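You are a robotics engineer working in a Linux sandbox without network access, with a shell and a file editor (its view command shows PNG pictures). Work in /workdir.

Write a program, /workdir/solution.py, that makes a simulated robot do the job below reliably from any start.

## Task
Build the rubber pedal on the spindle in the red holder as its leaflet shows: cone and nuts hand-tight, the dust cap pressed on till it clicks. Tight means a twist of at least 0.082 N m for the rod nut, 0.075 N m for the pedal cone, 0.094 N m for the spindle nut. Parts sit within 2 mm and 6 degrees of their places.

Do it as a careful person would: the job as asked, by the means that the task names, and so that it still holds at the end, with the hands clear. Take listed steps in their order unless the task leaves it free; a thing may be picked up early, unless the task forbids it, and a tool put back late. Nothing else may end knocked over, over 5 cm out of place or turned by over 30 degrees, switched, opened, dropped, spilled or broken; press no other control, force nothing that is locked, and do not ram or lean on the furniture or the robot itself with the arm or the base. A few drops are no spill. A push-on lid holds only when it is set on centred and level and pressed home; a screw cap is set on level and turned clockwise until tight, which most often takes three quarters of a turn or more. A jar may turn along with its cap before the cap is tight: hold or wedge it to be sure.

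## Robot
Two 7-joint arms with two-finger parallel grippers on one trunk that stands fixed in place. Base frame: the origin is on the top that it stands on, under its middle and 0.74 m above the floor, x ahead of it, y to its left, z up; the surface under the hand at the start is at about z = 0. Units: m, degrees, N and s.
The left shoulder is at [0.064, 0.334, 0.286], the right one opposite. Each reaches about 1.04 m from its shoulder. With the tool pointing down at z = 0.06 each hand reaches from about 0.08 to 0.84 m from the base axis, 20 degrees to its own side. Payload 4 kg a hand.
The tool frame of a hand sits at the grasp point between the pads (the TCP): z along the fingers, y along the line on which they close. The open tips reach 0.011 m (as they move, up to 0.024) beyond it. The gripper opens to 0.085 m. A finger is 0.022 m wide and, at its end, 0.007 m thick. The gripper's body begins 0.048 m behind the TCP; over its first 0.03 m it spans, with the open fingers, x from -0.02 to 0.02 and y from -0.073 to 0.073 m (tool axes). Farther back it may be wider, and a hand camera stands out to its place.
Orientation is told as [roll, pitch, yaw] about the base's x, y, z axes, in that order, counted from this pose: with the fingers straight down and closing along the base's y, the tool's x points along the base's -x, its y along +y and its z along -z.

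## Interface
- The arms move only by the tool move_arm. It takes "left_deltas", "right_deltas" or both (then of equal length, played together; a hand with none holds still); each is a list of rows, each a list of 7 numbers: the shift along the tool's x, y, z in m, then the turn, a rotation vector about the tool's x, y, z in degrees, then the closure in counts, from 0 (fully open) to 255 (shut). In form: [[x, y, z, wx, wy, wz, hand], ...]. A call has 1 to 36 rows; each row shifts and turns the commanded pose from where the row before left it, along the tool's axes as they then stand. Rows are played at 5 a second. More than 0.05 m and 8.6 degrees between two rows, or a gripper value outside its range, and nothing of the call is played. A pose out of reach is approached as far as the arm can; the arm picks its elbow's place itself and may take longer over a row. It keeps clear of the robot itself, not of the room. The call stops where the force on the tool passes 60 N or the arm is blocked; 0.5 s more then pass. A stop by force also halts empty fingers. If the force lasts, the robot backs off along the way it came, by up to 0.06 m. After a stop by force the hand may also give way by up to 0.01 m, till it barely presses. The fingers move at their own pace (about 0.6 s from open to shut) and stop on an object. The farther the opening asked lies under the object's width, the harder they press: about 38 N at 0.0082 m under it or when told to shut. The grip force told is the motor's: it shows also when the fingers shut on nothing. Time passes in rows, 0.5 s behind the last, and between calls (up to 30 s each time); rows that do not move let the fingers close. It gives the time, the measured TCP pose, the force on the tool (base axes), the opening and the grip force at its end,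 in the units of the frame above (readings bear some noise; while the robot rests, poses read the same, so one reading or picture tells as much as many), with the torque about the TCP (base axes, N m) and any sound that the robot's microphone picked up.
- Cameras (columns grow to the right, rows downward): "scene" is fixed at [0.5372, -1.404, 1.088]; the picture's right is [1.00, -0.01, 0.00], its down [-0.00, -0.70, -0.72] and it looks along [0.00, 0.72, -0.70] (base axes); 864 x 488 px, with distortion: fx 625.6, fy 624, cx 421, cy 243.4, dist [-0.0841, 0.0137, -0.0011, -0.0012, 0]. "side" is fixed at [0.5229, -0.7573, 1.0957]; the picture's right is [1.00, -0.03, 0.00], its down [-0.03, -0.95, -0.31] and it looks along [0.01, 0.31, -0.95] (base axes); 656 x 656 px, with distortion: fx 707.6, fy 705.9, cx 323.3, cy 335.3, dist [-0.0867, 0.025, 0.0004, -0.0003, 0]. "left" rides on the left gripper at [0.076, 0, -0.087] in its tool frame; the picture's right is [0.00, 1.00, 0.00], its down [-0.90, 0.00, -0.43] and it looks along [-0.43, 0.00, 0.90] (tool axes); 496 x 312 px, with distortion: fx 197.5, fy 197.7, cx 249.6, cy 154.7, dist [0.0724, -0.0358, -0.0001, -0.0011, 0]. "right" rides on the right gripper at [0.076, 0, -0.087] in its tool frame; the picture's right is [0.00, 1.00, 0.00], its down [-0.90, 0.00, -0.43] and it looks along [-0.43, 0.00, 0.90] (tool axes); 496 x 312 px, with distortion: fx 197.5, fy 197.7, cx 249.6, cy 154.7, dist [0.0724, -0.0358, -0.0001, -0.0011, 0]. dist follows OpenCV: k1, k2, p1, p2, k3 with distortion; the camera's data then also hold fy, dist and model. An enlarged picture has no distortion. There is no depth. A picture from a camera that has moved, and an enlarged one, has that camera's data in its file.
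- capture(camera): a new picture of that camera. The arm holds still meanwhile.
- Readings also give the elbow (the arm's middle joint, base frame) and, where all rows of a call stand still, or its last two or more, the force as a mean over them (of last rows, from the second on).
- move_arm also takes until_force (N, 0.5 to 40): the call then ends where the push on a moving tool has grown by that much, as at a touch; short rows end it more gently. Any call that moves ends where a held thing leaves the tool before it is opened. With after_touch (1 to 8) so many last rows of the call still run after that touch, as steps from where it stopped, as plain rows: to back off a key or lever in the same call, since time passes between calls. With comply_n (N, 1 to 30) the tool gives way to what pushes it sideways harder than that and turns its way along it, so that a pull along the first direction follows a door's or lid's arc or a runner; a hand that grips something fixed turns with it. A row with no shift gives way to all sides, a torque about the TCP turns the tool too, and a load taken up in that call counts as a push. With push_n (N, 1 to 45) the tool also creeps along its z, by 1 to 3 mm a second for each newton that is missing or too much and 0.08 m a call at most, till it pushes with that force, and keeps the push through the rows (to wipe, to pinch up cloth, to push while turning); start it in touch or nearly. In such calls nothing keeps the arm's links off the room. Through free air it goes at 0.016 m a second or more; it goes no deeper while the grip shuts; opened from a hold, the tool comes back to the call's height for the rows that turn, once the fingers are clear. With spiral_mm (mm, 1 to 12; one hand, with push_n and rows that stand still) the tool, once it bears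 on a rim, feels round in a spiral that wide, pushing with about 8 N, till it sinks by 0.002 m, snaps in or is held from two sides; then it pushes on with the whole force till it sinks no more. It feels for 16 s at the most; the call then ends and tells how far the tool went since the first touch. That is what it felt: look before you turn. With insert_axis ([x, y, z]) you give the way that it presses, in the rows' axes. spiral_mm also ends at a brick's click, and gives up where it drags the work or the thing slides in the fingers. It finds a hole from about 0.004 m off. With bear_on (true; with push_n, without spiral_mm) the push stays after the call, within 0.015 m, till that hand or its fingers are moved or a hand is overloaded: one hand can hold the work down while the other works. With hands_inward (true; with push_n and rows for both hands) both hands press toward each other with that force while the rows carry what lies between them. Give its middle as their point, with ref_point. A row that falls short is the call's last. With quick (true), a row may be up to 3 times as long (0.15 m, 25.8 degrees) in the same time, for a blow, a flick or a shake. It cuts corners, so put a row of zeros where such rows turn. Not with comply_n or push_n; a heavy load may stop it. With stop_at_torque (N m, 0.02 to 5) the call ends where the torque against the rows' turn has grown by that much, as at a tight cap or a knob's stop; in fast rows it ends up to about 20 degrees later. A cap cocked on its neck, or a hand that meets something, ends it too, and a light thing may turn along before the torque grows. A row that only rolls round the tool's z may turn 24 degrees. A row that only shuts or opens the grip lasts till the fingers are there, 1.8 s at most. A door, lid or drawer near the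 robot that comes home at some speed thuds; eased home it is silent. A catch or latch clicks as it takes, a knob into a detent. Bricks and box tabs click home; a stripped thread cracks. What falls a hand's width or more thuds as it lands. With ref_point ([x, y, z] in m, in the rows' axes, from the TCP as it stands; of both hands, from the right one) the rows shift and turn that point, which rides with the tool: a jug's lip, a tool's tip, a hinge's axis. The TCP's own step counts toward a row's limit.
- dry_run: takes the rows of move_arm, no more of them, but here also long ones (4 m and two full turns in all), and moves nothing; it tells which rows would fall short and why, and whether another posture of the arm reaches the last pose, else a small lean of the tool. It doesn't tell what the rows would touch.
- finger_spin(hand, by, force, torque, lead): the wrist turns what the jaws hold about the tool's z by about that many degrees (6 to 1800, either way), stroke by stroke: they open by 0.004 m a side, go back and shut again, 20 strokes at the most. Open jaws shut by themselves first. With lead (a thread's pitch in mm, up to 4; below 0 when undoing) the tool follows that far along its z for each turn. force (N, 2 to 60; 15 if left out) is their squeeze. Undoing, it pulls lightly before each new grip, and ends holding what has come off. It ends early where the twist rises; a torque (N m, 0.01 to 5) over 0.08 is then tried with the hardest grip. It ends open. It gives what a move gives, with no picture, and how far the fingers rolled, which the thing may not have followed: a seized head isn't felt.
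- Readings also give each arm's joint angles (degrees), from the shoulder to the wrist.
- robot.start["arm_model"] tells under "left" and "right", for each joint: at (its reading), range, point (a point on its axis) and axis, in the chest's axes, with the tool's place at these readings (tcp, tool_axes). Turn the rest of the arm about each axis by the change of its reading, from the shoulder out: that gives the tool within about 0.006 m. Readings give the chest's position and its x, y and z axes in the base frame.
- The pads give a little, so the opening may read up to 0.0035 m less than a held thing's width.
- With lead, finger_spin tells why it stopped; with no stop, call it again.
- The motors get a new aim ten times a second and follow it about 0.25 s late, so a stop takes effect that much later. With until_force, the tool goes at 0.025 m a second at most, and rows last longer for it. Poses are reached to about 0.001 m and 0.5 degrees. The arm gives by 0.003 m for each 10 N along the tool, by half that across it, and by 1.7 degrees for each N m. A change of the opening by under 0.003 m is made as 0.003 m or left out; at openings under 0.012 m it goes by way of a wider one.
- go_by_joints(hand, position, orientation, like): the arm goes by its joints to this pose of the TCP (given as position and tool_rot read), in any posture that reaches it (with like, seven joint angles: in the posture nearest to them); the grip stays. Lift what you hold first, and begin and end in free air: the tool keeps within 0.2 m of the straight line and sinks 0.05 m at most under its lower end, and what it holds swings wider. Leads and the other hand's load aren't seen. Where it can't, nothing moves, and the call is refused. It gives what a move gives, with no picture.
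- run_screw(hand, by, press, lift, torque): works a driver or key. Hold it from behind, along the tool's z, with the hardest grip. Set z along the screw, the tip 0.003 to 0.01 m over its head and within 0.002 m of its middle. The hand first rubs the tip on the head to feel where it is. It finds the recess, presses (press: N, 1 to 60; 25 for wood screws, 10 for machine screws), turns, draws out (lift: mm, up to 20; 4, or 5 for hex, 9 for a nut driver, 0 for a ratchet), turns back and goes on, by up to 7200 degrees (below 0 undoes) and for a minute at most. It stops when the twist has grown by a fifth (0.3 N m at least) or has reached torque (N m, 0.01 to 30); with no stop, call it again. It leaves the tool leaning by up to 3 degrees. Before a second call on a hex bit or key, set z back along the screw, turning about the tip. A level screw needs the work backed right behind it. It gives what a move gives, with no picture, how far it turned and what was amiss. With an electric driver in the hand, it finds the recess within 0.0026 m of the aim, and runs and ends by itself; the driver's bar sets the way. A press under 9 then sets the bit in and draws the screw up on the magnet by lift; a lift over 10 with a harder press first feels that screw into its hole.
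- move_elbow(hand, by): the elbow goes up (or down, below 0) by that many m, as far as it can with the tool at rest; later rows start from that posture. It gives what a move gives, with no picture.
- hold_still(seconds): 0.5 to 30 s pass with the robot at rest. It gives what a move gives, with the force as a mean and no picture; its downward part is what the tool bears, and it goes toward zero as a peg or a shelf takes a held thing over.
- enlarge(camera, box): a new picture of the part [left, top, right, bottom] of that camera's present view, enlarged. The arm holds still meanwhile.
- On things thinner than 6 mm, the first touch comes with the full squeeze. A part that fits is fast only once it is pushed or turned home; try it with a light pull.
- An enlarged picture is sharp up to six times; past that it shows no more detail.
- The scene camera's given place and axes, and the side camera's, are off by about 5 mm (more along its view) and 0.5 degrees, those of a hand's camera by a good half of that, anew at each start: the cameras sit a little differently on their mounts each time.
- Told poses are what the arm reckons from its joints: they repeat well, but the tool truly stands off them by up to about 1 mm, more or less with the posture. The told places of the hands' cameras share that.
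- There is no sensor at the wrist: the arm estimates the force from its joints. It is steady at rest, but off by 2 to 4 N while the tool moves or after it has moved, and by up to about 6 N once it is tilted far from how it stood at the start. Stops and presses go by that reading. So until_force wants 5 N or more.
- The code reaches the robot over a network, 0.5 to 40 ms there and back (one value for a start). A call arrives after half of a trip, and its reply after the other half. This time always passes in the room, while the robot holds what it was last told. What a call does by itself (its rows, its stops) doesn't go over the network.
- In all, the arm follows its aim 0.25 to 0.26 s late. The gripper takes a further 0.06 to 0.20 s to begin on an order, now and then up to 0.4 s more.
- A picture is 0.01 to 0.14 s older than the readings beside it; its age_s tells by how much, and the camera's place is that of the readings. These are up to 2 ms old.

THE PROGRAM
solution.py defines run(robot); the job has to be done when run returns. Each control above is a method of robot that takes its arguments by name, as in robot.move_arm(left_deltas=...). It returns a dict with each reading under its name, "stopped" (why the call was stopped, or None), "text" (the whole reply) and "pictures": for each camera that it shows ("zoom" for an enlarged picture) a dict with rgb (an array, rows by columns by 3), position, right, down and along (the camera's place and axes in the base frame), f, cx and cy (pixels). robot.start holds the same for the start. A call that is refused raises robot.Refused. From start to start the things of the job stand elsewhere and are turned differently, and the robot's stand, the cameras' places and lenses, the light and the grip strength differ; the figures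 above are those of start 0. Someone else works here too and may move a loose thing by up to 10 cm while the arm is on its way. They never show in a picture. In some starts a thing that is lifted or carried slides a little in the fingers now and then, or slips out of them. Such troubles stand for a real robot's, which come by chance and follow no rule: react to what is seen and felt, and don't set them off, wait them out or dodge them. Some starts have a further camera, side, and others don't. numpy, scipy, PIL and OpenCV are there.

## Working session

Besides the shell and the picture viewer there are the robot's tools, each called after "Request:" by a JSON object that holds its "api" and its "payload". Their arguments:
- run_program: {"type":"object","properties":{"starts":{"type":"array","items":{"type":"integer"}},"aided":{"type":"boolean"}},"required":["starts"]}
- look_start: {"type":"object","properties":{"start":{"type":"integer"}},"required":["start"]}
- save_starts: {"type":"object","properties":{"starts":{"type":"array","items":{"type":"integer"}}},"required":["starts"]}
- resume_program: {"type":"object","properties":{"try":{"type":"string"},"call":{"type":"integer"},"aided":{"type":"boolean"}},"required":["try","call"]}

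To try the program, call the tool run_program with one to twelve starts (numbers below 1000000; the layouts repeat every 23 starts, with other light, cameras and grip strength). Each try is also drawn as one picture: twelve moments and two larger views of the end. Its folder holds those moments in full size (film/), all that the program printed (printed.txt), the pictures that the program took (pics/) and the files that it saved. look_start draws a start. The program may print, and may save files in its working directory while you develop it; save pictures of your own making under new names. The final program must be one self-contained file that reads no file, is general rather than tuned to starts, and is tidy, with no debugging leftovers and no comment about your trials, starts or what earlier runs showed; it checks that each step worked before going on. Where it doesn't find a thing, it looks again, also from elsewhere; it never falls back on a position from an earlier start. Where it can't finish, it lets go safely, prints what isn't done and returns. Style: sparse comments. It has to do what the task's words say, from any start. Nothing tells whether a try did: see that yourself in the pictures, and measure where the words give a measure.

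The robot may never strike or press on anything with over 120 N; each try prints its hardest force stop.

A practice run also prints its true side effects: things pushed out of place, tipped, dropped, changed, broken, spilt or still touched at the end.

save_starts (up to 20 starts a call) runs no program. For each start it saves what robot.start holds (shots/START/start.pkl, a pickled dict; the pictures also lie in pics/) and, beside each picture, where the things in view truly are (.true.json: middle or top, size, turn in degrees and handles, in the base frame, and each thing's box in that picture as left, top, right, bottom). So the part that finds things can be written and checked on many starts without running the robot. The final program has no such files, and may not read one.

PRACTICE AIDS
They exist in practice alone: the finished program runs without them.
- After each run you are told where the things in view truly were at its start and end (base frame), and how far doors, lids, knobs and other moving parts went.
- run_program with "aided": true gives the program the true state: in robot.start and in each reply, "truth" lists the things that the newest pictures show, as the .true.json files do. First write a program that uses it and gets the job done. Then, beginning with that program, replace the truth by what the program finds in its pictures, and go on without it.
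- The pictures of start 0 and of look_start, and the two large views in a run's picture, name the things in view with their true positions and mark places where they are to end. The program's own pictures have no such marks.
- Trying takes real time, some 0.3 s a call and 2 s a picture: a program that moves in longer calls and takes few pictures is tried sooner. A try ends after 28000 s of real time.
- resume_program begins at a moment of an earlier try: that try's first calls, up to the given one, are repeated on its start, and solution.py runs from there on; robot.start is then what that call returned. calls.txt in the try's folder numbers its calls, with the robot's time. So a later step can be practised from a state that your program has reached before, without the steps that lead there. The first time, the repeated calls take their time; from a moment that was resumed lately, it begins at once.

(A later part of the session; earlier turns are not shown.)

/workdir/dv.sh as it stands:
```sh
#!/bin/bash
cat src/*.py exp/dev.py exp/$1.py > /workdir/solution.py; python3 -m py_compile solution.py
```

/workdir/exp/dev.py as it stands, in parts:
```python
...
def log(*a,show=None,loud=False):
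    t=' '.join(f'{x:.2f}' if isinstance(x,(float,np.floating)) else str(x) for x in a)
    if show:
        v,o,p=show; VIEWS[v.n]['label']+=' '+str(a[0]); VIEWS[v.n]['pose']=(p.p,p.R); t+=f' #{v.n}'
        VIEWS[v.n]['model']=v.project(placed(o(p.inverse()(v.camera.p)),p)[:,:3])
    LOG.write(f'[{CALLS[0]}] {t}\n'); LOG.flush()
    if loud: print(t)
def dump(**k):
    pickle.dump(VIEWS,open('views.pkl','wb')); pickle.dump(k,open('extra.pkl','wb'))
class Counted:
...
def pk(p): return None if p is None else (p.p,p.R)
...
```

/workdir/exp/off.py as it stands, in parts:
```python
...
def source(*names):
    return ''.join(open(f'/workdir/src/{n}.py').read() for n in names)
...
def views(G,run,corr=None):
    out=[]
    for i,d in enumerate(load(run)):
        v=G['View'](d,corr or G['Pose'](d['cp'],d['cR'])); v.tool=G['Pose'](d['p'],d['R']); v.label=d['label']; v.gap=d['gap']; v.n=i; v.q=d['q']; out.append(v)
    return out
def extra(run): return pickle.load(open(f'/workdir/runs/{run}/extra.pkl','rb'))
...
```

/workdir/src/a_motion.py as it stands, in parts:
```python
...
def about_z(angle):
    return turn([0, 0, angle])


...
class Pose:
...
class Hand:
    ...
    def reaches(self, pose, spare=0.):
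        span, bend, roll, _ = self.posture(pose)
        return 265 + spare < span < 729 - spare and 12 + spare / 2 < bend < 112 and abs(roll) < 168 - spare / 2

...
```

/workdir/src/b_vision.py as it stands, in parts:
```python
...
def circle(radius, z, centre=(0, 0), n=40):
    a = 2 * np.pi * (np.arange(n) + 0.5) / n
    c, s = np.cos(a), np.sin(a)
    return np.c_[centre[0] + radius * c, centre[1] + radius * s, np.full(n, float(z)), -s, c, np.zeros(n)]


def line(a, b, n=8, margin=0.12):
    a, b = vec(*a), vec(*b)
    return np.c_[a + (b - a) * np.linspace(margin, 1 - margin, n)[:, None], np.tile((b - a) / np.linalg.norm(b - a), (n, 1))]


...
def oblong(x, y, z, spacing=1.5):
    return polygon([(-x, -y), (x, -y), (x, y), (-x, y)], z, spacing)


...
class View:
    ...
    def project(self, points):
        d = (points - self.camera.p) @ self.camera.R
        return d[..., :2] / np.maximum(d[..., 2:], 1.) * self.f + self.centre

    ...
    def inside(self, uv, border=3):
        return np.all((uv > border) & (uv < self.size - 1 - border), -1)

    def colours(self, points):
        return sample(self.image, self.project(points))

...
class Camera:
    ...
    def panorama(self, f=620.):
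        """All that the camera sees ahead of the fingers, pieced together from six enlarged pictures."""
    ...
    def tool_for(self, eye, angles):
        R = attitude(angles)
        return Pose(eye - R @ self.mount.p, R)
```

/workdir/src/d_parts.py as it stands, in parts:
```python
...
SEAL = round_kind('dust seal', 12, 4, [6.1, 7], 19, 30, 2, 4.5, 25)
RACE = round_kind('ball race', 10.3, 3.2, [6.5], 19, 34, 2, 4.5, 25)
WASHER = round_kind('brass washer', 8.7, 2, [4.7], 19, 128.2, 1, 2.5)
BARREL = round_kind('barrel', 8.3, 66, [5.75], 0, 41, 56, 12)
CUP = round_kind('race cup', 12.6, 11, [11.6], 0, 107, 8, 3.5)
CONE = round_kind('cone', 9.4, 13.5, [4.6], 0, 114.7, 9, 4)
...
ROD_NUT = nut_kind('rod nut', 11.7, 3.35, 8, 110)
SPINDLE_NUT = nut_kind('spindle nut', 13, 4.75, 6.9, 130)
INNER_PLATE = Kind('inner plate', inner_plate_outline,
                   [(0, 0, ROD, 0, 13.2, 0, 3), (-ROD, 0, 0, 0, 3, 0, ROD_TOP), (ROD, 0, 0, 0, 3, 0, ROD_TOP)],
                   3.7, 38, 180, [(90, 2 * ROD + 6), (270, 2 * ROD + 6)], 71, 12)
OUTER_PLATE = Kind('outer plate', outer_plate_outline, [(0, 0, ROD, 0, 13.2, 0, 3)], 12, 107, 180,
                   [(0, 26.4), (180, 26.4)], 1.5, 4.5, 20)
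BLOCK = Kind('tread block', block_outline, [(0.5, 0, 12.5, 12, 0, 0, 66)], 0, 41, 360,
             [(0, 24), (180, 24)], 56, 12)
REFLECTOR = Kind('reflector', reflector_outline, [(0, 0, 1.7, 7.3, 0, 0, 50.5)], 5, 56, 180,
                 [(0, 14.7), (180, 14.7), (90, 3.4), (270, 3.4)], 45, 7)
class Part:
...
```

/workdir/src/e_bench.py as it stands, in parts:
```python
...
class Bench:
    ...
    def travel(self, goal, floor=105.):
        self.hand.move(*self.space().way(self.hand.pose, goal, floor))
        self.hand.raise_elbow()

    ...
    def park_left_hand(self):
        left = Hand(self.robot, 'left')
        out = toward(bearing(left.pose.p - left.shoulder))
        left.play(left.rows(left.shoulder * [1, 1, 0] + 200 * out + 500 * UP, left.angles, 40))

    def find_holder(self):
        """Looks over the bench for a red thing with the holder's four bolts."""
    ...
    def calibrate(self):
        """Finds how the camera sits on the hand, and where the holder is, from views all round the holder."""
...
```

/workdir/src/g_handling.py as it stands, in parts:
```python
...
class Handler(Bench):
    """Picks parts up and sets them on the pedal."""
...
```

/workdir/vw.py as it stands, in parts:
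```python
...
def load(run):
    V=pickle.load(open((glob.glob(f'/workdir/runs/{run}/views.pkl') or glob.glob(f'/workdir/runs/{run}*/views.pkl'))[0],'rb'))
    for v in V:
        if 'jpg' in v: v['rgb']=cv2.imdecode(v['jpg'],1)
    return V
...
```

```bash
cd /workdir && cat > exp/e14.py <<'E'
STATIONS=((200,-40,15,20),(40,-80,15,10),(80,-160,90,10),(80,0,90,20),(-280,-120,60,10),(-320,70,45,20),(-340,30,0,10))
def run(robot):
    robot=Counted(robot); job=Handler(robot); hand=job.hand
    try:
        job.park_left_hand(); job.find_holder(); job.calibrate()
        log('cal',job.camera.correction.p,job.holder.p,job.holder.yaw); LABEL[0]='pano'
        for u,v,h,tilt in STATIONS:
            t=job.camera.tool_for(job.holder([u,v,420]),[job.holder.yaw+h,tilt,0])
            if not hand.reaches(t): log('noreach',u,v); continue
            job.travel(t); job.camera.panorama()
    except Trouble as e: log('TROUBLE',e,loud=True)
    finally: dump(holder=pk(job.holder))
E
./dv.sh e14
```

```text
(no output)
```

Request:
{"api": "run_program", "payload": {"starts": [1,2,3,4,5,6,8,11,15,18]}}

```text
start 1: the program ran to its end; ended at 47 s after 77 calls; force stops 0; side effects: none; picture: runs/022_start1/film.png
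truly, at the start (base frame, m): dust seal middle [0.433, -0.249, 0.021], turned -61.0 degrees; pedal ball race middle [0.453, -0.285, 0.021], turned -61.0 degrees; inner plate middle [0.554, -0.396, 0.043], turned -134.0 degrees; pedal barrel middle [0.52, -0.225, 0.033], turned 160.0 degrees; tread block middle [0.476, -0.123, 0.033], turned -42.0 degrees; tread block middle [0.525, -0.008, 0.033], turned -139.0 degrees; pedal reflector middle [0.784, -0.333, 0.031], turned -35.0 degrees; pedal reflector middle [0.825, -0.361, 0.031], turned -35.0 degrees; outer plate middle [0.921, -0.482, 0.014], turned -54.0 degrees; race cup middle [0.669, -0.439, 0.005], turned 24.0 degrees; pedal ball race middle [0.473, -0.322, 0.021], turned -61.0 degrees; brass washer middle [0.493, -0.359, 0.02], turned -61.0 degrees; rod nut middle [0.733, -0.394, 0.004], turned -49.0 degrees; rod nut middle [0.592, -0.214, 0.004], turned -95.0 degrees; pedal cone middle [0.656, -0.193, 0.007], turned -68.0 degrees; spindle nut middle [0.709, -0.67, 0.004], turned -121.0 degrees
truly, at the end (base frame, m): dust seal middle [0.433, -0.249, 0.021], turned -61.0 degrees; pedal ball race middle [0.453, -0.285, 0.021], turned -61.0 degrees; inner plate middle [0.554, -0.396, 0.043], turned -134.0 degrees; pedal barrel middle [0.52, -0.225, 0.033], turned 160.0 degrees; tread block middle [0.476, -0.123, 0.033], turned -42.0 degrees; tread block middle [0.525, -0.008, 0.033], turned -139.0 degrees; pedal reflector middle [0.784, -0.333, 0.031], turned -35.0 degrees; pedal reflector middle [0.825, -0.361, 0.031], turned -35.0 degrees; outer plate middle [0.921, -0.482, 0.014], turned -54.0 degrees; race cup middle [0.669, -0.439, 0.005], turned 24.0 degrees; pedal ball race middle [0.473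, -0.322, 0.021], turned -61.0 degrees; brass washer middle [0.493, -0.359, 0.02], turned -61.0 degrees; rod nut middle [0.733, -0.394, 0.004], turned -49.0 degrees; rod nut middle [0.592, -0.214, 0.004], turned -95.0 degrees; pedal cone middle [0.656, -0.193, 0.007], turned -68.0 degrees; spindle nut middle [0.709, -0.67, 0.004], turned -121.0 degrees

start 2: the program ran to its end; ended at 51 s after 79 calls; force stops 0; side effects: none; picture: runs/022_start2/film.png
truly, at the start (base frame, m): dust seal middle [0.411, -0.263, 0.021], turned -50.0 degrees; pedal ball race middle [0.438, -0.295, 0.021], turned -50.0 degrees; inner plate middle [0.712, -0.455, 0.043], turned 42.0 degrees; pedal barrel middle [0.59, -0.508, 0.033], turned -18.0 degrees; tread block middle [0.533, -0.418, 0.033], turned 98.0 degrees; tread block middle [0.604, -0.115, 0.033], turned 137.0 degrees; pedal reflector middle [0.77, -0.33, 0.031], turned -72.0 degrees; pedal reflector middle [0.785, -0.377, 0.031], turned -72.0 degrees; outer plate middle [0.918, -0.447, 0.014], turned -59.0 degrees; race cup middle [1.012, -0.367, 0.005], turned 37.0 degrees; pedal ball race middle [0.465, -0.327, 0.021], turned -50.0 degrees; brass washer middle [0.492, -0.36, 0.02], turned -50.0 degrees; rod nut middle [0.629, -0.411, 0.004], turned 131.0 degrees; rod nut middle [0.759, -0.531, 0.004], turned 128.0 degrees; pedal cone middle [0.55, -0.179, 0.007], turned 74.0 degrees; spindle nut middle [0.606, -0.549, 0.004], turned -180.0 degrees
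truly, at the end (base frame, m): dust seal middle [0.411, -0.263, 0.021], turned -50.0 degrees; pedal ball race middle [0.438, -0.295, 0.021], turned -50.0 degrees; inner plate middle [0.712, -0.455, 0.043], turned 42.0 degrees; pedal barrel middle [0.59, -0.508, 0.033], turned -18.0 degrees; tread block middle [0.533, -0.418, 0.033], turned 98.0 degrees; tread block middle [0.604, -0.115, 0.033], turned 137.0 degrees; pedal reflector middle [0.77, -0.33, 0.031], turned -72.0 degrees; pedal reflector middle [0.785, -0.377, 0.031], turned -72.0 degrees; outer plate middle [0.918, -0.447, 0.014], turned -59.0 degrees; race cup middle [1.012, -0.367, 0.005], turned 37.0 degrees; pedal ball race middle [0.465, -0.327, 0.021], turned -50.0 degrees; brass washer middle [0.492, -0.36, 0.02], turned -50.0 degrees; rod nut middle [0.629, -0.411, 0.004], turned 131.0 degrees; rod nut middle [0.759, -0.531, 0.004], turned 128.0 degrees; pedal cone middle [0.55, -0.179, 0.007], turned 74.0 degrees; spindle nut middle [0.606, -0.549, 0.004], turned -180.0 degrees

start 3: the program ran to its end; ended at 46 s after 77 calls; force stops 0; side effects: none; picture: runs/022_start3/film.png
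truly, at the start (base frame, m): dust seal middle [0.362, -0.256, 0.021], turned -45.0 degrees; pedal ball race middle [0.392, -0.286, 0.021], turned -45.0 degrees; inner plate middle [0.58, -0.245, 0.043], turned -150.0 degrees; pedal barrel middle [0.725, -0.394, 0.033], turned 149.0 degrees; tread block middle [0.575, -0.353, 0.033], turned -53.0 degrees; tread block middle [0.373, -0.174, 0.033], turned 59.0 degrees; pedal reflector middle [0.782, -0.331, 0.031], turned -45.0 degrees; pedal reflector middle [0.817, -0.367, 0.031], turned -45.0 degrees; outer plate middle [0.906, -0.485, 0.014], turned -39.0 degrees; race cup middle [0.524, -0.457, 0.005], turned -112.0 degrees; pedal ball race middle [0.421, -0.315, 0.021], turned -45.0 degrees; brass washer middle [0.451, -0.345, 0.02], turned -45.0 degrees; rod nut middle [0.482, -0.177, 0.004], turned 124.0 degrees; rod nut middle [0.609, -0.136, 0.004], turned 168.0 degrees; pedal cone middle [0.633, -0.538, 0.007], turned -125.0 degrees; spindle nut middle [0.655, -0.205, 0.004], turned 11.0 degrees
truly, at the end (base frame, m): dust seal middle [0.362, -0.256, 0.021], turned -45.0 degrees; pedal ball race middle [0.392, -0.286, 0.021], turned -45.0 degrees; inner plate middle [0.58, -0.245, 0.043], turned -150.0 degrees; pedal barrel middle [0.725, -0.394, 0.033], turned 149.0 degrees; tread block middle [0.575, -0.353, 0.033], turned -53.0 degrees; tread block middle [0.373, -0.174, 0.033], turned 59.0 degrees; pedal reflector middle [0.782, -0.331, 0.031], turned -45.0 degrees; pedal reflector middle [0.817, -0.367, 0.031], turned -45.0 degrees; outer plate middle [0.906, -0.485, 0.014], turned -39.0 degrees; race cup middle [0.524, -0.457, 0.005], turned -112.0 degrees; pedal ball race middle [0.421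, -0.315, 0.021], turned -45.0 degrees; brass washer middle [0.451, -0.345, 0.02], turned -45.0 degrees; rod nut middle [0.482, -0.177, 0.004], turned 124.0 degrees; rod nut middle [0.609, -0.136, 0.004], turned 168.0 degrees; pedal cone middle [0.633, -0.538, 0.007], turned -125.0 degrees; spindle nut middle [0.655, -0.205, 0.004], turned 11.0 degrees

start 4: the program ran to its end; ended at 51 s after 80 calls; force stops 0; side effects: none; picture: runs/022_start4/film.png
truly, at the start (base frame, m): dust seal middle [0.358, -0.239, 0.021], turned -40.0 degrees; pedal ball race middle [0.39, -0.266, 0.021], turned -40.0 degrees; inner plate middle [0.524, -0.125, 0.043], turned 109.0 degrees; pedal barrel middle [0.599, -0.241, 0.033], turned 49.0 degrees; tread block middle [0.503, -0.274, 0.033], turned -18.0 degrees; tread block middle [0.568, -0.344, 0.033], turned 163.0 degrees; pedal reflector middle [0.72, -0.266, 0.031], turned -49.0 degrees; pedal reflector middle [0.753, -0.304, 0.031], turned -49.0 degrees; outer plate middle [0.842, -0.567, 0.014], turned -10.0 degrees; race cup middle [0.692, -0.563, 0.005], turned -165.0 degrees; pedal ball race middle [0.422, -0.293, 0.021], turned -40.0 degrees; brass washer middle [0.454, -0.32, 0.02], turned -40.0 degrees; rod nut middle [0.515, -0.226, 0.004], turned 110.0 degrees; rod nut middle [0.998, -0.404, 0.004], turned -169.0 degrees; pedal cone middle [0.815, -0.365, 0.007], turned -169.0 degrees; spindle nut middle [0.551, -0.474, 0.004], turned -132.0 degrees
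truly, at the end (base frame, m): dust seal middle [0.358, -0.239, 0.021], turned -40.0 degrees; pedal ball race middle [0.39, -0.266, 0.021], turned -40.0 degrees; inner plate middle [0.524, -0.125, 0.043], turned 109.0 degrees; pedal barrel middle [0.599, -0.241, 0.033], turned 49.0 degrees; tread block middle [0.503, -0.274, 0.033], turned -18.0 degrees; tread block middle [0.568, -0.344, 0.033], turned 163.0 degrees; pedal reflector middle [0.72, -0.266, 0.031], turned -49.0 degrees; pedal reflector middle [0.753, -0.304, 0.031], turned -49.0 degrees; outer plate middle [0.842, -0.567, 0.014], turned -10.0 degrees; race cup middle [0.692, -0.563, 0.005], turned -165.0 degrees; pedal ball race middle [0.422, -0.293, 0.021], turned -40.0 degrees; brass washer middle [0.454, -0.32, 0.02], turned -40.0 degrees; rod nut middle [0.515, -0.226, 0.004], turned 110.0 degrees; rod nut middle [0.998, -0.404, 0.004], turned -169.0 degrees; pedal cone middle [0.815, -0.365, 0.007], turned -169.0 degrees; spindle nut middle [0.551, -0.474, 0.004], turned -132.0 degrees

start 5: the program ran to its end; ended at 51 s after 79 calls; force stops 0; side effects: none; picture: runs/022_start5/film.png
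truly, at the start (base frame, m): dust seal middle [0.39, -0.269, 0.021], turned -44.0 degrees; pedal ball race middle [0.421, -0.298, 0.021], turned -44.0 degrees; inner plate middle [0.544, -0.083, 0.043], turned 68.0 degrees; pedal barrel middle [0.555, -0.433, 0.033], turned -150.0 degrees; tread block middle [0.514, -0.298, 0.033], turned -46.0 degrees; tread block middle [0.57, 0.046, 0.033], turned -160.0 degrees; pedal reflector middle [0.771, -0.397, 0.031], turned -43.0 degrees; pedal reflector middle [0.807, -0.431, 0.031], turned -43.0 degrees; outer plate middle [0.858, -0.505, 0.014], turned -49.0 degrees; race cup middle [0.745, -0.34, 0.005], turned -64.0 degrees; pedal ball race middle [0.451, -0.327, 0.021], turned -44.0 degrees; brass washer middle [0.481, -0.357, 0.02], turned -44.0 degrees; rod nut middle [0.686, -0.217, 0.004], turned -97.0 degrees; rod nut middle [0.626, -0.551, 0.004], turned 135.0 degrees; pedal cone middle [0.612, -0.219, 0.007], turned -6.0 degrees; spindle nut middle [0.684, -0.522, 0.004], turned -77.0 degrees
truly, at the end (base frame, m): dust seal middle [0.39, -0.269, 0.021], turned -44.0 degrees; pedal ball race middle [0.421, -0.298, 0.021], turned -44.0 degrees; inner plate middle [0.544, -0.083, 0.043], turned 68.0 degrees; pedal barrel middle [0.555, -0.433, 0.033], turned -150.0 degrees; tread block middle [0.514, -0.298, 0.033], turned -46.0 degrees; tread block middle [0.57, 0.046, 0.033], turned -160.0 degrees; pedal reflector middle [0.771, -0.397, 0.031], turned -43.0 degrees; pedal reflector middle [0.807, -0.431, 0.031], turned -43.0 degrees; outer plate middle [0.858, -0.505, 0.014], turned -49.0 degrees; race cup middle [0.745, -0.34, 0.005], turned -64.0 degrees; pedal ball race middle [0.451, -0.327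, 0.021], turned -44.0 degrees; brass washer middle [0.481, -0.357, 0.02], turned -44.0 degrees; rod nut middle [0.686, -0.217, 0.004], turned -97.0 degrees; rod nut middle [0.626, -0.551, 0.004], turned 135.0 degrees; pedal cone middle [0.612, -0.219, 0.007], turned -6.0 degrees; spindle nut middle [0.684, -0.522, 0.004], turned -77.0 degrees

start 6: the program ran to its end; ended at 52 s after 79 calls; force stops 0; side effects: none; picture: runs/022_start6/film.png
truly, at the start (base frame, m): dust seal middle [0.385, -0.257, 0.021], turned -22.0 degrees; pedal ball race middle [0.424, -0.272, 0.021], turned -22.0 degrees; inner plate middle [0.649, -0.29, 0.043], turned -5.0 degrees; pedal barrel middle [0.632, -0.213, 0.033], turned 135.0 degrees; tread block middle [0.567, -0.21, 0.033], turned -137.0 degrees; tread block middle [0.613, -0.461, 0.033], turned 45.0 degrees; pedal reflector middle [0.768, -0.45, 0.031], turned -40.0 degrees; pedal reflector middle [0.807, -0.482, 0.031], turned -40.0 degrees; outer plate middle [0.903, -0.532, 0.014], turned -46.0 degrees; race cup middle [0.819, -0.6, 0.005], turned -12.0 degrees; pedal ball race middle [0.463, -0.288, 0.021], turned -22.0 degrees; brass washer middle [0.501, -0.304, 0.02], turned -22.0 degrees; rod nut middle [0.412, -0.437, 0.004], turned -142.0 degrees; rod nut middle [0.735, -0.345, 0.004], turned 33.0 degrees; pedal cone middle [0.721, -0.505, 0.007], turned -132.0 degrees; spindle nut middle [0.571, -0.423, 0.004], turned -136.0 degrees
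truly, at the end (base frame, m): dust seal middle [0.385, -0.257, 0.021], turned -22.0 degrees; pedal ball race middle [0.424, -0.272, 0.021], turned -22.0 degrees; inner plate middle [0.649, -0.29, 0.043], turned -5.0 degrees; pedal barrel middle [0.632, -0.213, 0.033], turned 135.0 degrees; tread block middle [0.567, -0.21, 0.033], turned -137.0 degrees; tread block middle [0.613, -0.461, 0.033], turned 45.0 degrees; pedal reflector middle [0.768, -0.45, 0.031], turned -40.0 degrees; pedal reflector middle [0.807, -0.482, 0.031], turned -40.0 degrees; outer plate middle [0.903, -0.532, 0.014], turned -46.0 degrees; race cup middle [0.819, -0.6, 0.005], turned -12.0 degrees; pedal ball race middle [0.463, -0.288, 0.021], turned -22.0 degrees; brass washer middle [0.501, -0.304, 0.02], turned -22.0 degrees; rod nut middle [0.412, -0.437, 0.004], turned -142.0 degrees; rod nut middle [0.735, -0.345, 0.004], turned 33.0 degrees; pedal cone middle [0.721, -0.505, 0.007], turned -132.0 degrees; spindle nut middle [0.571, -0.423, 0.004], turned -136.0 degrees

start 8: the program ran to its end; ended at 54 s after 80 calls; force stops 0; side effects: none; picture: runs/022_start8/film.png
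truly, at the start (base frame, m): dust seal middle [0.48, -0.28, 0.021], turned -79.0 degrees; pedal ball race middle [0.488, -0.321, 0.021], turned -79.0 degrees; inner plate middle [0.702, -0.321, 0.043], turned 106.0 degrees; pedal barrel middle [0.463, -0.203, 0.033], turned 85.0 degrees; tread block middle [0.568, -0.071, 0.033], turned -179.0 degrees; tread block middle [0.295, -0.329, 0.033], turned 98.0 degrees; pedal reflector middle [0.783, -0.402, 0.031], turned -66.0 degrees; pedal reflector middle [0.804, -0.447, 0.031], turned -66.0 degrees; outer plate middle [0.886, -0.508, 0.014], turned -18.0 degrees; race cup middle [0.65, -0.525, 0.005], turned -27.0 degrees; pedal ball race middle [0.496, -0.362, 0.021], turned -79.0 degrees; brass washer middle [0.504, -0.404, 0.02], turned -79.0 degrees; rod nut middle [0.564, -0.576, 0.004], turned -114.0 degrees; rod nut middle [0.948, -0.593, 0.004], turned -63.0 degrees; pedal cone middle [0.67, -0.685, 0.007], turned 36.0 degrees; spindle nut middle [0.721, -0.549, 0.004], turned 23.0 degrees
truly, at the end (base frame, m): dust seal middle [0.48, -0.28, 0.021], turned -79.0 degrees; pedal ball race middle [0.488, -0.321, 0.021], turned -79.0 degrees; inner plate middle [0.702, -0.321, 0.043], turned 106.0 degrees; pedal barrel middle [0.463, -0.203, 0.033], turned 85.0 degrees; tread block middle [0.568, -0.071, 0.033], turned -179.0 degrees; tread block middle [0.295, -0.329, 0.033], turned 98.0 degrees; pedal reflector middle [0.783, -0.402, 0.031], turned -66.0 degrees; pedal reflector middle [0.804, -0.447, 0.031], turned -66.0 degrees; outer plate middle [0.886, -0.508, 0.014], turned -18.0 degrees; race cup middle [0.65, -0.525, 0.005], turned -27.0 degrees; pedal ball race middle [0.496, -0.362,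 0.021], turned -79.0 degrees; brass washer middle [0.504, -0.404, 0.02], turned -79.0 degrees; rod nut middle [0.564, -0.576, 0.004], turned -114.0 degrees; rod nut middle [0.948, -0.593, 0.004], turned -63.0 degrees; pedal cone middle [0.67, -0.685, 0.007], turned 36.0 degrees; spindle nut middle [0.721, -0.549, 0.004], turned 23.0 degrees

start 11: the program ran to its end; ended at 46 s after 77 calls; force stops 0; side effects: none; picture: runs/022_start11/film.png
truly, at the start (base frame, m): dust seal middle [0.398, -0.333, 0.021], turned -45.0 degrees; pedal ball race middle [0.428, -0.362, 0.021], turned -45.0 degrees; inner plate middle [0.621, -0.192, 0.043], turned -115.0 degrees; pedal barrel middle [0.742, -0.408, 0.033], turned 104.0 degrees; tread block middle [0.688, -0.237, 0.033], turned 4.0 degrees; tread block middle [0.687, -0.442, 0.033], turned -14.0 degrees; pedal reflector middle [0.82, -0.327, 0.031], turned -77.0 degrees; pedal reflector middle [0.831, -0.376, 0.031], turned -77.0 degrees; outer plate middle [0.794, -0.545, 0.014], turned -22.0 degrees; race cup middle [0.76, -0.466, 0.005], turned 176.0 degrees; pedal ball race middle [0.457, -0.392, 0.021], turned -45.0 degrees; brass washer middle [0.487, -0.422, 0.02], turned -45.0 degrees; rod nut middle [0.747, -0.26, 0.004], turned -78.0 degrees; rod nut middle [0.647, -0.496, 0.004], turned 164.0 degrees; pedal cone middle [0.445, -0.263, 0.007], turned 122.0 degrees; spindle nut middle [0.538, -0.213, 0.004], turned -164.0 degrees
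truly, at the end (base frame, m): dust seal middle [0.398, -0.333, 0.021], turned -45.0 degrees; pedal ball race middle [0.428, -0.362, 0.021], turned -45.0 degrees; inner plate middle [0.621, -0.192, 0.043], turned -115.0 degrees; pedal barrel middle [0.742, -0.408, 0.033], turned 104.0 degrees; tread block middle [0.688, -0.237, 0.033], turned 4.0 degrees; tread block middle [0.687, -0.442, 0.033], turned -14.0 degrees; pedal reflector middle [0.82, -0.327, 0.031], turned -77.0 degrees; pedal reflector middle [0.831, -0.376, 0.031], turned -77.0 degrees; outer plate middle [0.794, -0.545, 0.014], turned -22.0 degrees; race cup middle [0.76, -0.466, 0.005], turned 176.0 degrees; pedal ball race middle [0.457, -0.392, 0.021], turned -45.0 degrees; brass washer middle [0.487, -0.422, 0.02], turned -45.0 degrees; rod nut middle [0.747, -0.26, 0.004], turned -78.0 degrees; rod nut middle [0.647, -0.496, 0.004], turned 164.0 degrees; pedal cone middle [0.445, -0.263, 0.007], turned 122.0 degrees; spindle nut middle [0.538, -0.213, 0.004], turned -164.0 degrees

start 15: the program ran to its end; ended at 48 s after 78 calls; force stops 0; side effects: none; picture: runs/022_start15/film.png
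truly, at the start (base frame, m): dust seal middle [0.484, -0.222, 0.021], turned -50.0 degrees; pedal ball race middle [0.511, -0.254, 0.021], turned -50.0 degrees; inner plate middle [0.595, -0.186, 0.043], turned -91.0 degrees; pedal barrel middle [0.623, -0.044, 0.033], turned -169.0 degrees; tread block middle [0.689, -0.079, 0.033], turned -59.0 degrees; tread block middle [0.749, -0.438, 0.033], turned 155.0 degrees; pedal reflector middle [0.787, -0.491, 0.031], turned -19.0 degrees; pedal reflector middle [0.834, -0.507, 0.031], turned -19.0 degrees; outer plate middle [0.862, -0.423, 0.014], turned -47.0 degrees; race cup middle [0.588, -0.415, 0.005], turned -167.0 degrees; pedal ball race middle [0.538, -0.286, 0.021], turned -50.0 degrees; brass washer middle [0.565, -0.318, 0.02], turned -50.0 degrees; rod nut middle [0.62, -0.448, 0.004], turned -80.0 degrees; rod nut middle [0.717, -0.516, 0.004], turned 126.0 degrees; pedal cone middle [0.744, -0.565, 0.007], turned -155.0 degrees; spindle nut middle [0.547, -0.47, 0.004], turned 154.0 degrees
truly, at the end (base frame, m): dust seal middle [0.484, -0.222, 0.021], turned -50.0 degrees; pedal ball race middle [0.511, -0.254, 0.021], turned -50.0 degrees; inner plate middle [0.595, -0.186, 0.043], turned -91.0 degrees; pedal barrel middle [0.623, -0.044, 0.033], turned -169.0 degrees; tread block middle [0.689, -0.079, 0.033], turned -59.0 degrees; tread block middle [0.749, -0.438, 0.033], turned 155.0 degrees; pedal reflector middle [0.787, -0.491, 0.031], turned -19.0 degrees; pedal reflector middle [0.834, -0.507, 0.031], turned -19.0 degrees; outer plate middle [0.862, -0.423, 0.014], turned -47.0 degrees; race cup middle [0.588, -0.415, 0.005], turned -167.0 degrees; pedal ball race middle [0.538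, -0.286, 0.021], turned -50.0 degrees; brass washer middle [0.565, -0.318, 0.02], turned -50.0 degrees; rod nut middle [0.62, -0.448, 0.004], turned -80.0 degrees; rod nut middle [0.717, -0.516, 0.004], turned 126.0 degrees; pedal cone middle [0.744, -0.565, 0.007], turned -155.0 degrees; spindle nut middle [0.547, -0.47, 0.004], turned 154.0 degrees

start 18: the program ran to its end; ended at 51 s after 79 calls; force stops 0; side effects: none; picture: runs/022_start18/film.png
truly, at the start (base frame, m): dust seal middle [0.327, -0.237, 0.021], turned -51.0 degrees; pedal ball race middle [0.353, -0.27, 0.021], turned -51.0 degrees; inner plate middle [0.627, -0.17, 0.043], turned 49.0 degrees; pedal barrel middle [0.418, -0.112, 0.033], turned -41.0 degrees; tread block middle [0.528, -0.383, 0.033], turned -157.0 degrees; tread block middle [0.473, -0.414, 0.033], turned 172.0 degrees; pedal reflector middle [0.742, -0.41, 0.031], turned -17.0 degrees; pedal reflector middle [0.79, -0.425, 0.031], turned -17.0 degrees; outer plate middle [0.868, -0.474, 0.014], turned -39.0 degrees; race cup middle [0.766, -0.259, 0.005], turned -27.0 degrees; pedal ball race middle [0.379, -0.303, 0.021], turned -51.0 degrees; brass washer middle [0.406, -0.336, 0.02], turned -51.0 degrees; rod nut middle [0.8, -0.682, 0.004], turned -138.0 degrees; rod nut middle [0.55, -0.246, 0.004], turned -143.0 degrees; pedal cone middle [0.704, -0.193, 0.007], turned 82.0 degrees; spindle nut middle [0.656, -0.455, 0.004], turned 156.0 degrees
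truly, at the end (base frame, m): dust seal middle [0.327, -0.237, 0.021], turned -51.0 degrees; pedal ball race middle [0.353, -0.27, 0.021], turned -51.0 degrees; inner plate middle [0.627, -0.17, 0.043], turned 49.0 degrees; pedal barrel middle [0.418, -0.112, 0.033], turned -41.0 degrees; tread block middle [0.528, -0.383, 0.033], turned -157.0 degrees; tread block middle [0.473, -0.414, 0.033], turned 172.0 degrees; pedal reflector middle [0.742, -0.41, 0.031], turned -17.0 degrees; pedal reflector middle [0.79, -0.425, 0.031], turned -17.0 degrees; outer plate middle [0.868, -0.474, 0.014], turned -39.0 degrees; race cup middle [0.766, -0.259, 0.005], turned -27.0 degrees; pedal ball race middle [0.379, -0.303, 0.021], turned -51.0 degrees; brass washer middle [0.406, -0.336, 0.02], turned -51.0 degrees; rod nut middle [0.8, -0.682, 0.004], turned -138.0 degrees; rod nut middle [0.55, -0.246, 0.004], turned -143.0 degrees; pedal cone middle [0.704, -0.193, 0.007], turned 82.0 degrees; spindle nut middle [0.656, -0.455, 0.004], turned 156.0 degrees
```

```bash
cd /workdir && cat > tmp/sv.py <<'E'
from exp.off import *
import json,time,glob
G={'log':lambda *a,**k:None}; exec(source(*[f.split('/')[-1][:-3] for f in sorted(glob.glob('/workdir/src/*.py'))]),G); globals().update(G)
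TRUE={'dust seal':SEAL,'pedal ball race':RACE,'inner plate':INNER_PLATE,'pedal barrel':BARREL,'tread block':BLOCK,'pedal reflector':REFLECTOR,'outer plate':OUTER_PLATE,'race cup':CUP,'brass washer':WASHER,'rod nut':ROD_NUT,'pedal cone':CONE,'spindle nut':SPINDLE_NUT}
STARTS=[1,2,3,4,5,6,8,11,15,18]
def data(s,run='022'):
    V=[v for v in views(G,f'{run}_start{s}') if v.label=='pano']; H=Pose(*extra(f'{run}_start{s}')['holder'])
    T=[Part(TRUE[t['name']],Pose([1000*t['centre'][0],1000*t['centre'][1],TRUE[t['name']].rest],about_z(t['yaw']))) for t in json.load(open(f'shots/{s%23}/pics/000_scene.true.json'))['things']]
    return V,H,T
E
cat > tmp/t26.py <<'E'
from tmp.sv import *
import collections
def tone(c): 
    l=np.log(c+4.); return np.stack([l.mean(-1),l[...,0]-l[...,1],l[...,2]-l[...,1]],-1)
FACE={SEAL:circle(9.5,4,n=16),RACE:circle(8.4,3.2,n=24),WASHER:circle(6.7,2,n=16),BARREL:circle(6.5,66,n=16),CUP:circle(12,11,n=16),CONE:circle(7,13.5,n=16),ROD_NUT:circle(4.7,8,n=16),SPINDLE_NUT:circle(5.7,7,n=16),
 INNER_PLATE:oblong(20,9,3,5),OUTER_PLATE:oblong(20,10.5,3,5),BLOCK:oblong(4.5,9,66,3),REFLECTOR:line((0,-6,50),(0,6,50))}
S=collections.defaultdict(list); A=collections.defaultdict(list)
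for s in STARTS:
    V,H,T=data(s)
    ring=H(np.vstack([circle(r,0,n=60) for r in (80,100,120)])[:,:3])
    ref=np.median(np.vstack([tone(v.colours(ring[None])[0])[v.inside(v.project(ring))] for v in V]),0); print(s,ref,H.p,H.yaw)
    for v in V:
        t=tone(v.image); near=np.linalg.norm(t[...,1:]-ref[1:],axis=2)<0.1; r=np.median(t[near],0)
        for p in T:
            pts=p.pose(FACE[p.kind][:,:3])
            if v.inside(v.project(pts),10).all():
                S[p.kind.name].append(np.median(tone(v.colours(pts[None])[0]),0)-r)
for k,x in S.items(): print(f'{k:14}',len(x),*np.percentile(x,[5,50,95],axis=0).T)
E
./py tmp/t26.py
```

```text
1 [ 4.67 -0.2  -0.13] [ 658.44 -317.76    0.38] -44.96255086035015
2 [ 4.68 -0.26 -0.1 ] [ 658.19 -318.43   -0.22] -44.94018098810563
3 [ 4.7  -0.22 -0.11] [ 658.56 -318.24    0.07] -45.297770015445685
4 [ 4.65 -0.24 -0.1 ] [ 657.37 -318.71   -0.26] -45.1663704071367
5 [ 4.62 -0.21 -0.17] [ 658.56 -317.2    -0.09] -45.01613479481413
6 [ 4.64 -0.17 -0.2 ] [ 657.19 -389.8    -0.22] -44.97695676806334
8 [ 4.68 -0.19 -0.16] [ 658.04 -388.23    0.16] -44.98514597200977
11 [ 4.75 -0.19 -0.17] [ 657.35 -318.1    -0.72] -44.96500847825863
15 [ 4.7  -0.23 -0.13] [ 692.33 -353.17   -1.22] -45.241905922155205
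18 [ 4.81 -0.23 -0.16] [ 658.49 -318.54   -1.2 ] -45.27854230226963
reflector      43 [0.12 0.24 0.35] [0.58 0.63 0.67] [-0.83 -0.53 -0.45]
outer plate    20 [0.29 0.46 0.54] [0.22 0.23 0.24] [0.13 0.14 0.15]
spindle nut    26 [-0.77 -0.61 -0.18] [0.1  0.15 0.25] [0.07 0.16 0.18]
inner plate    28 [0.23 0.38 0.54] [0.22 0.23 0.24] [0.13 0.14 0.15]
race cup       26 [-0.42 -0.3  -0.09] [0.61 0.69 0.73] [-0.4  -0.35 -0.27]
rod nut        51 [-0.03  0.25  0.7 ] [0.16 0.22 0.24] [0.06 0.1  0.13]
cone           28 [-0.67 -0.55 -0.4 ] [0.18 0.19 0.21] [0.2  0.21 0.23]
dust seal      31 [-0.03  0.07  0.13] [0.82 0.85 0.87] [-0.57 -0.51 -0.49]
ball race      57 [0.07 0.18 0.31] [0.34 0.36 0.42] [-0.3  -0.17 -0.1 ]
brass washer   31 [-0.25 -0.02  0.31] [0.44 0.47 0.5 ] [-0.89 -0.83 -0.69]
barrel         24 [0.05 0.34 0.69] [0.21 0.23 0.25] [0.09 0.1  0.13]
tread block    49 [-0.81 -0.57 -0.46] [0.22 0.25 0.26] [0.09 0.1  0.11]
```

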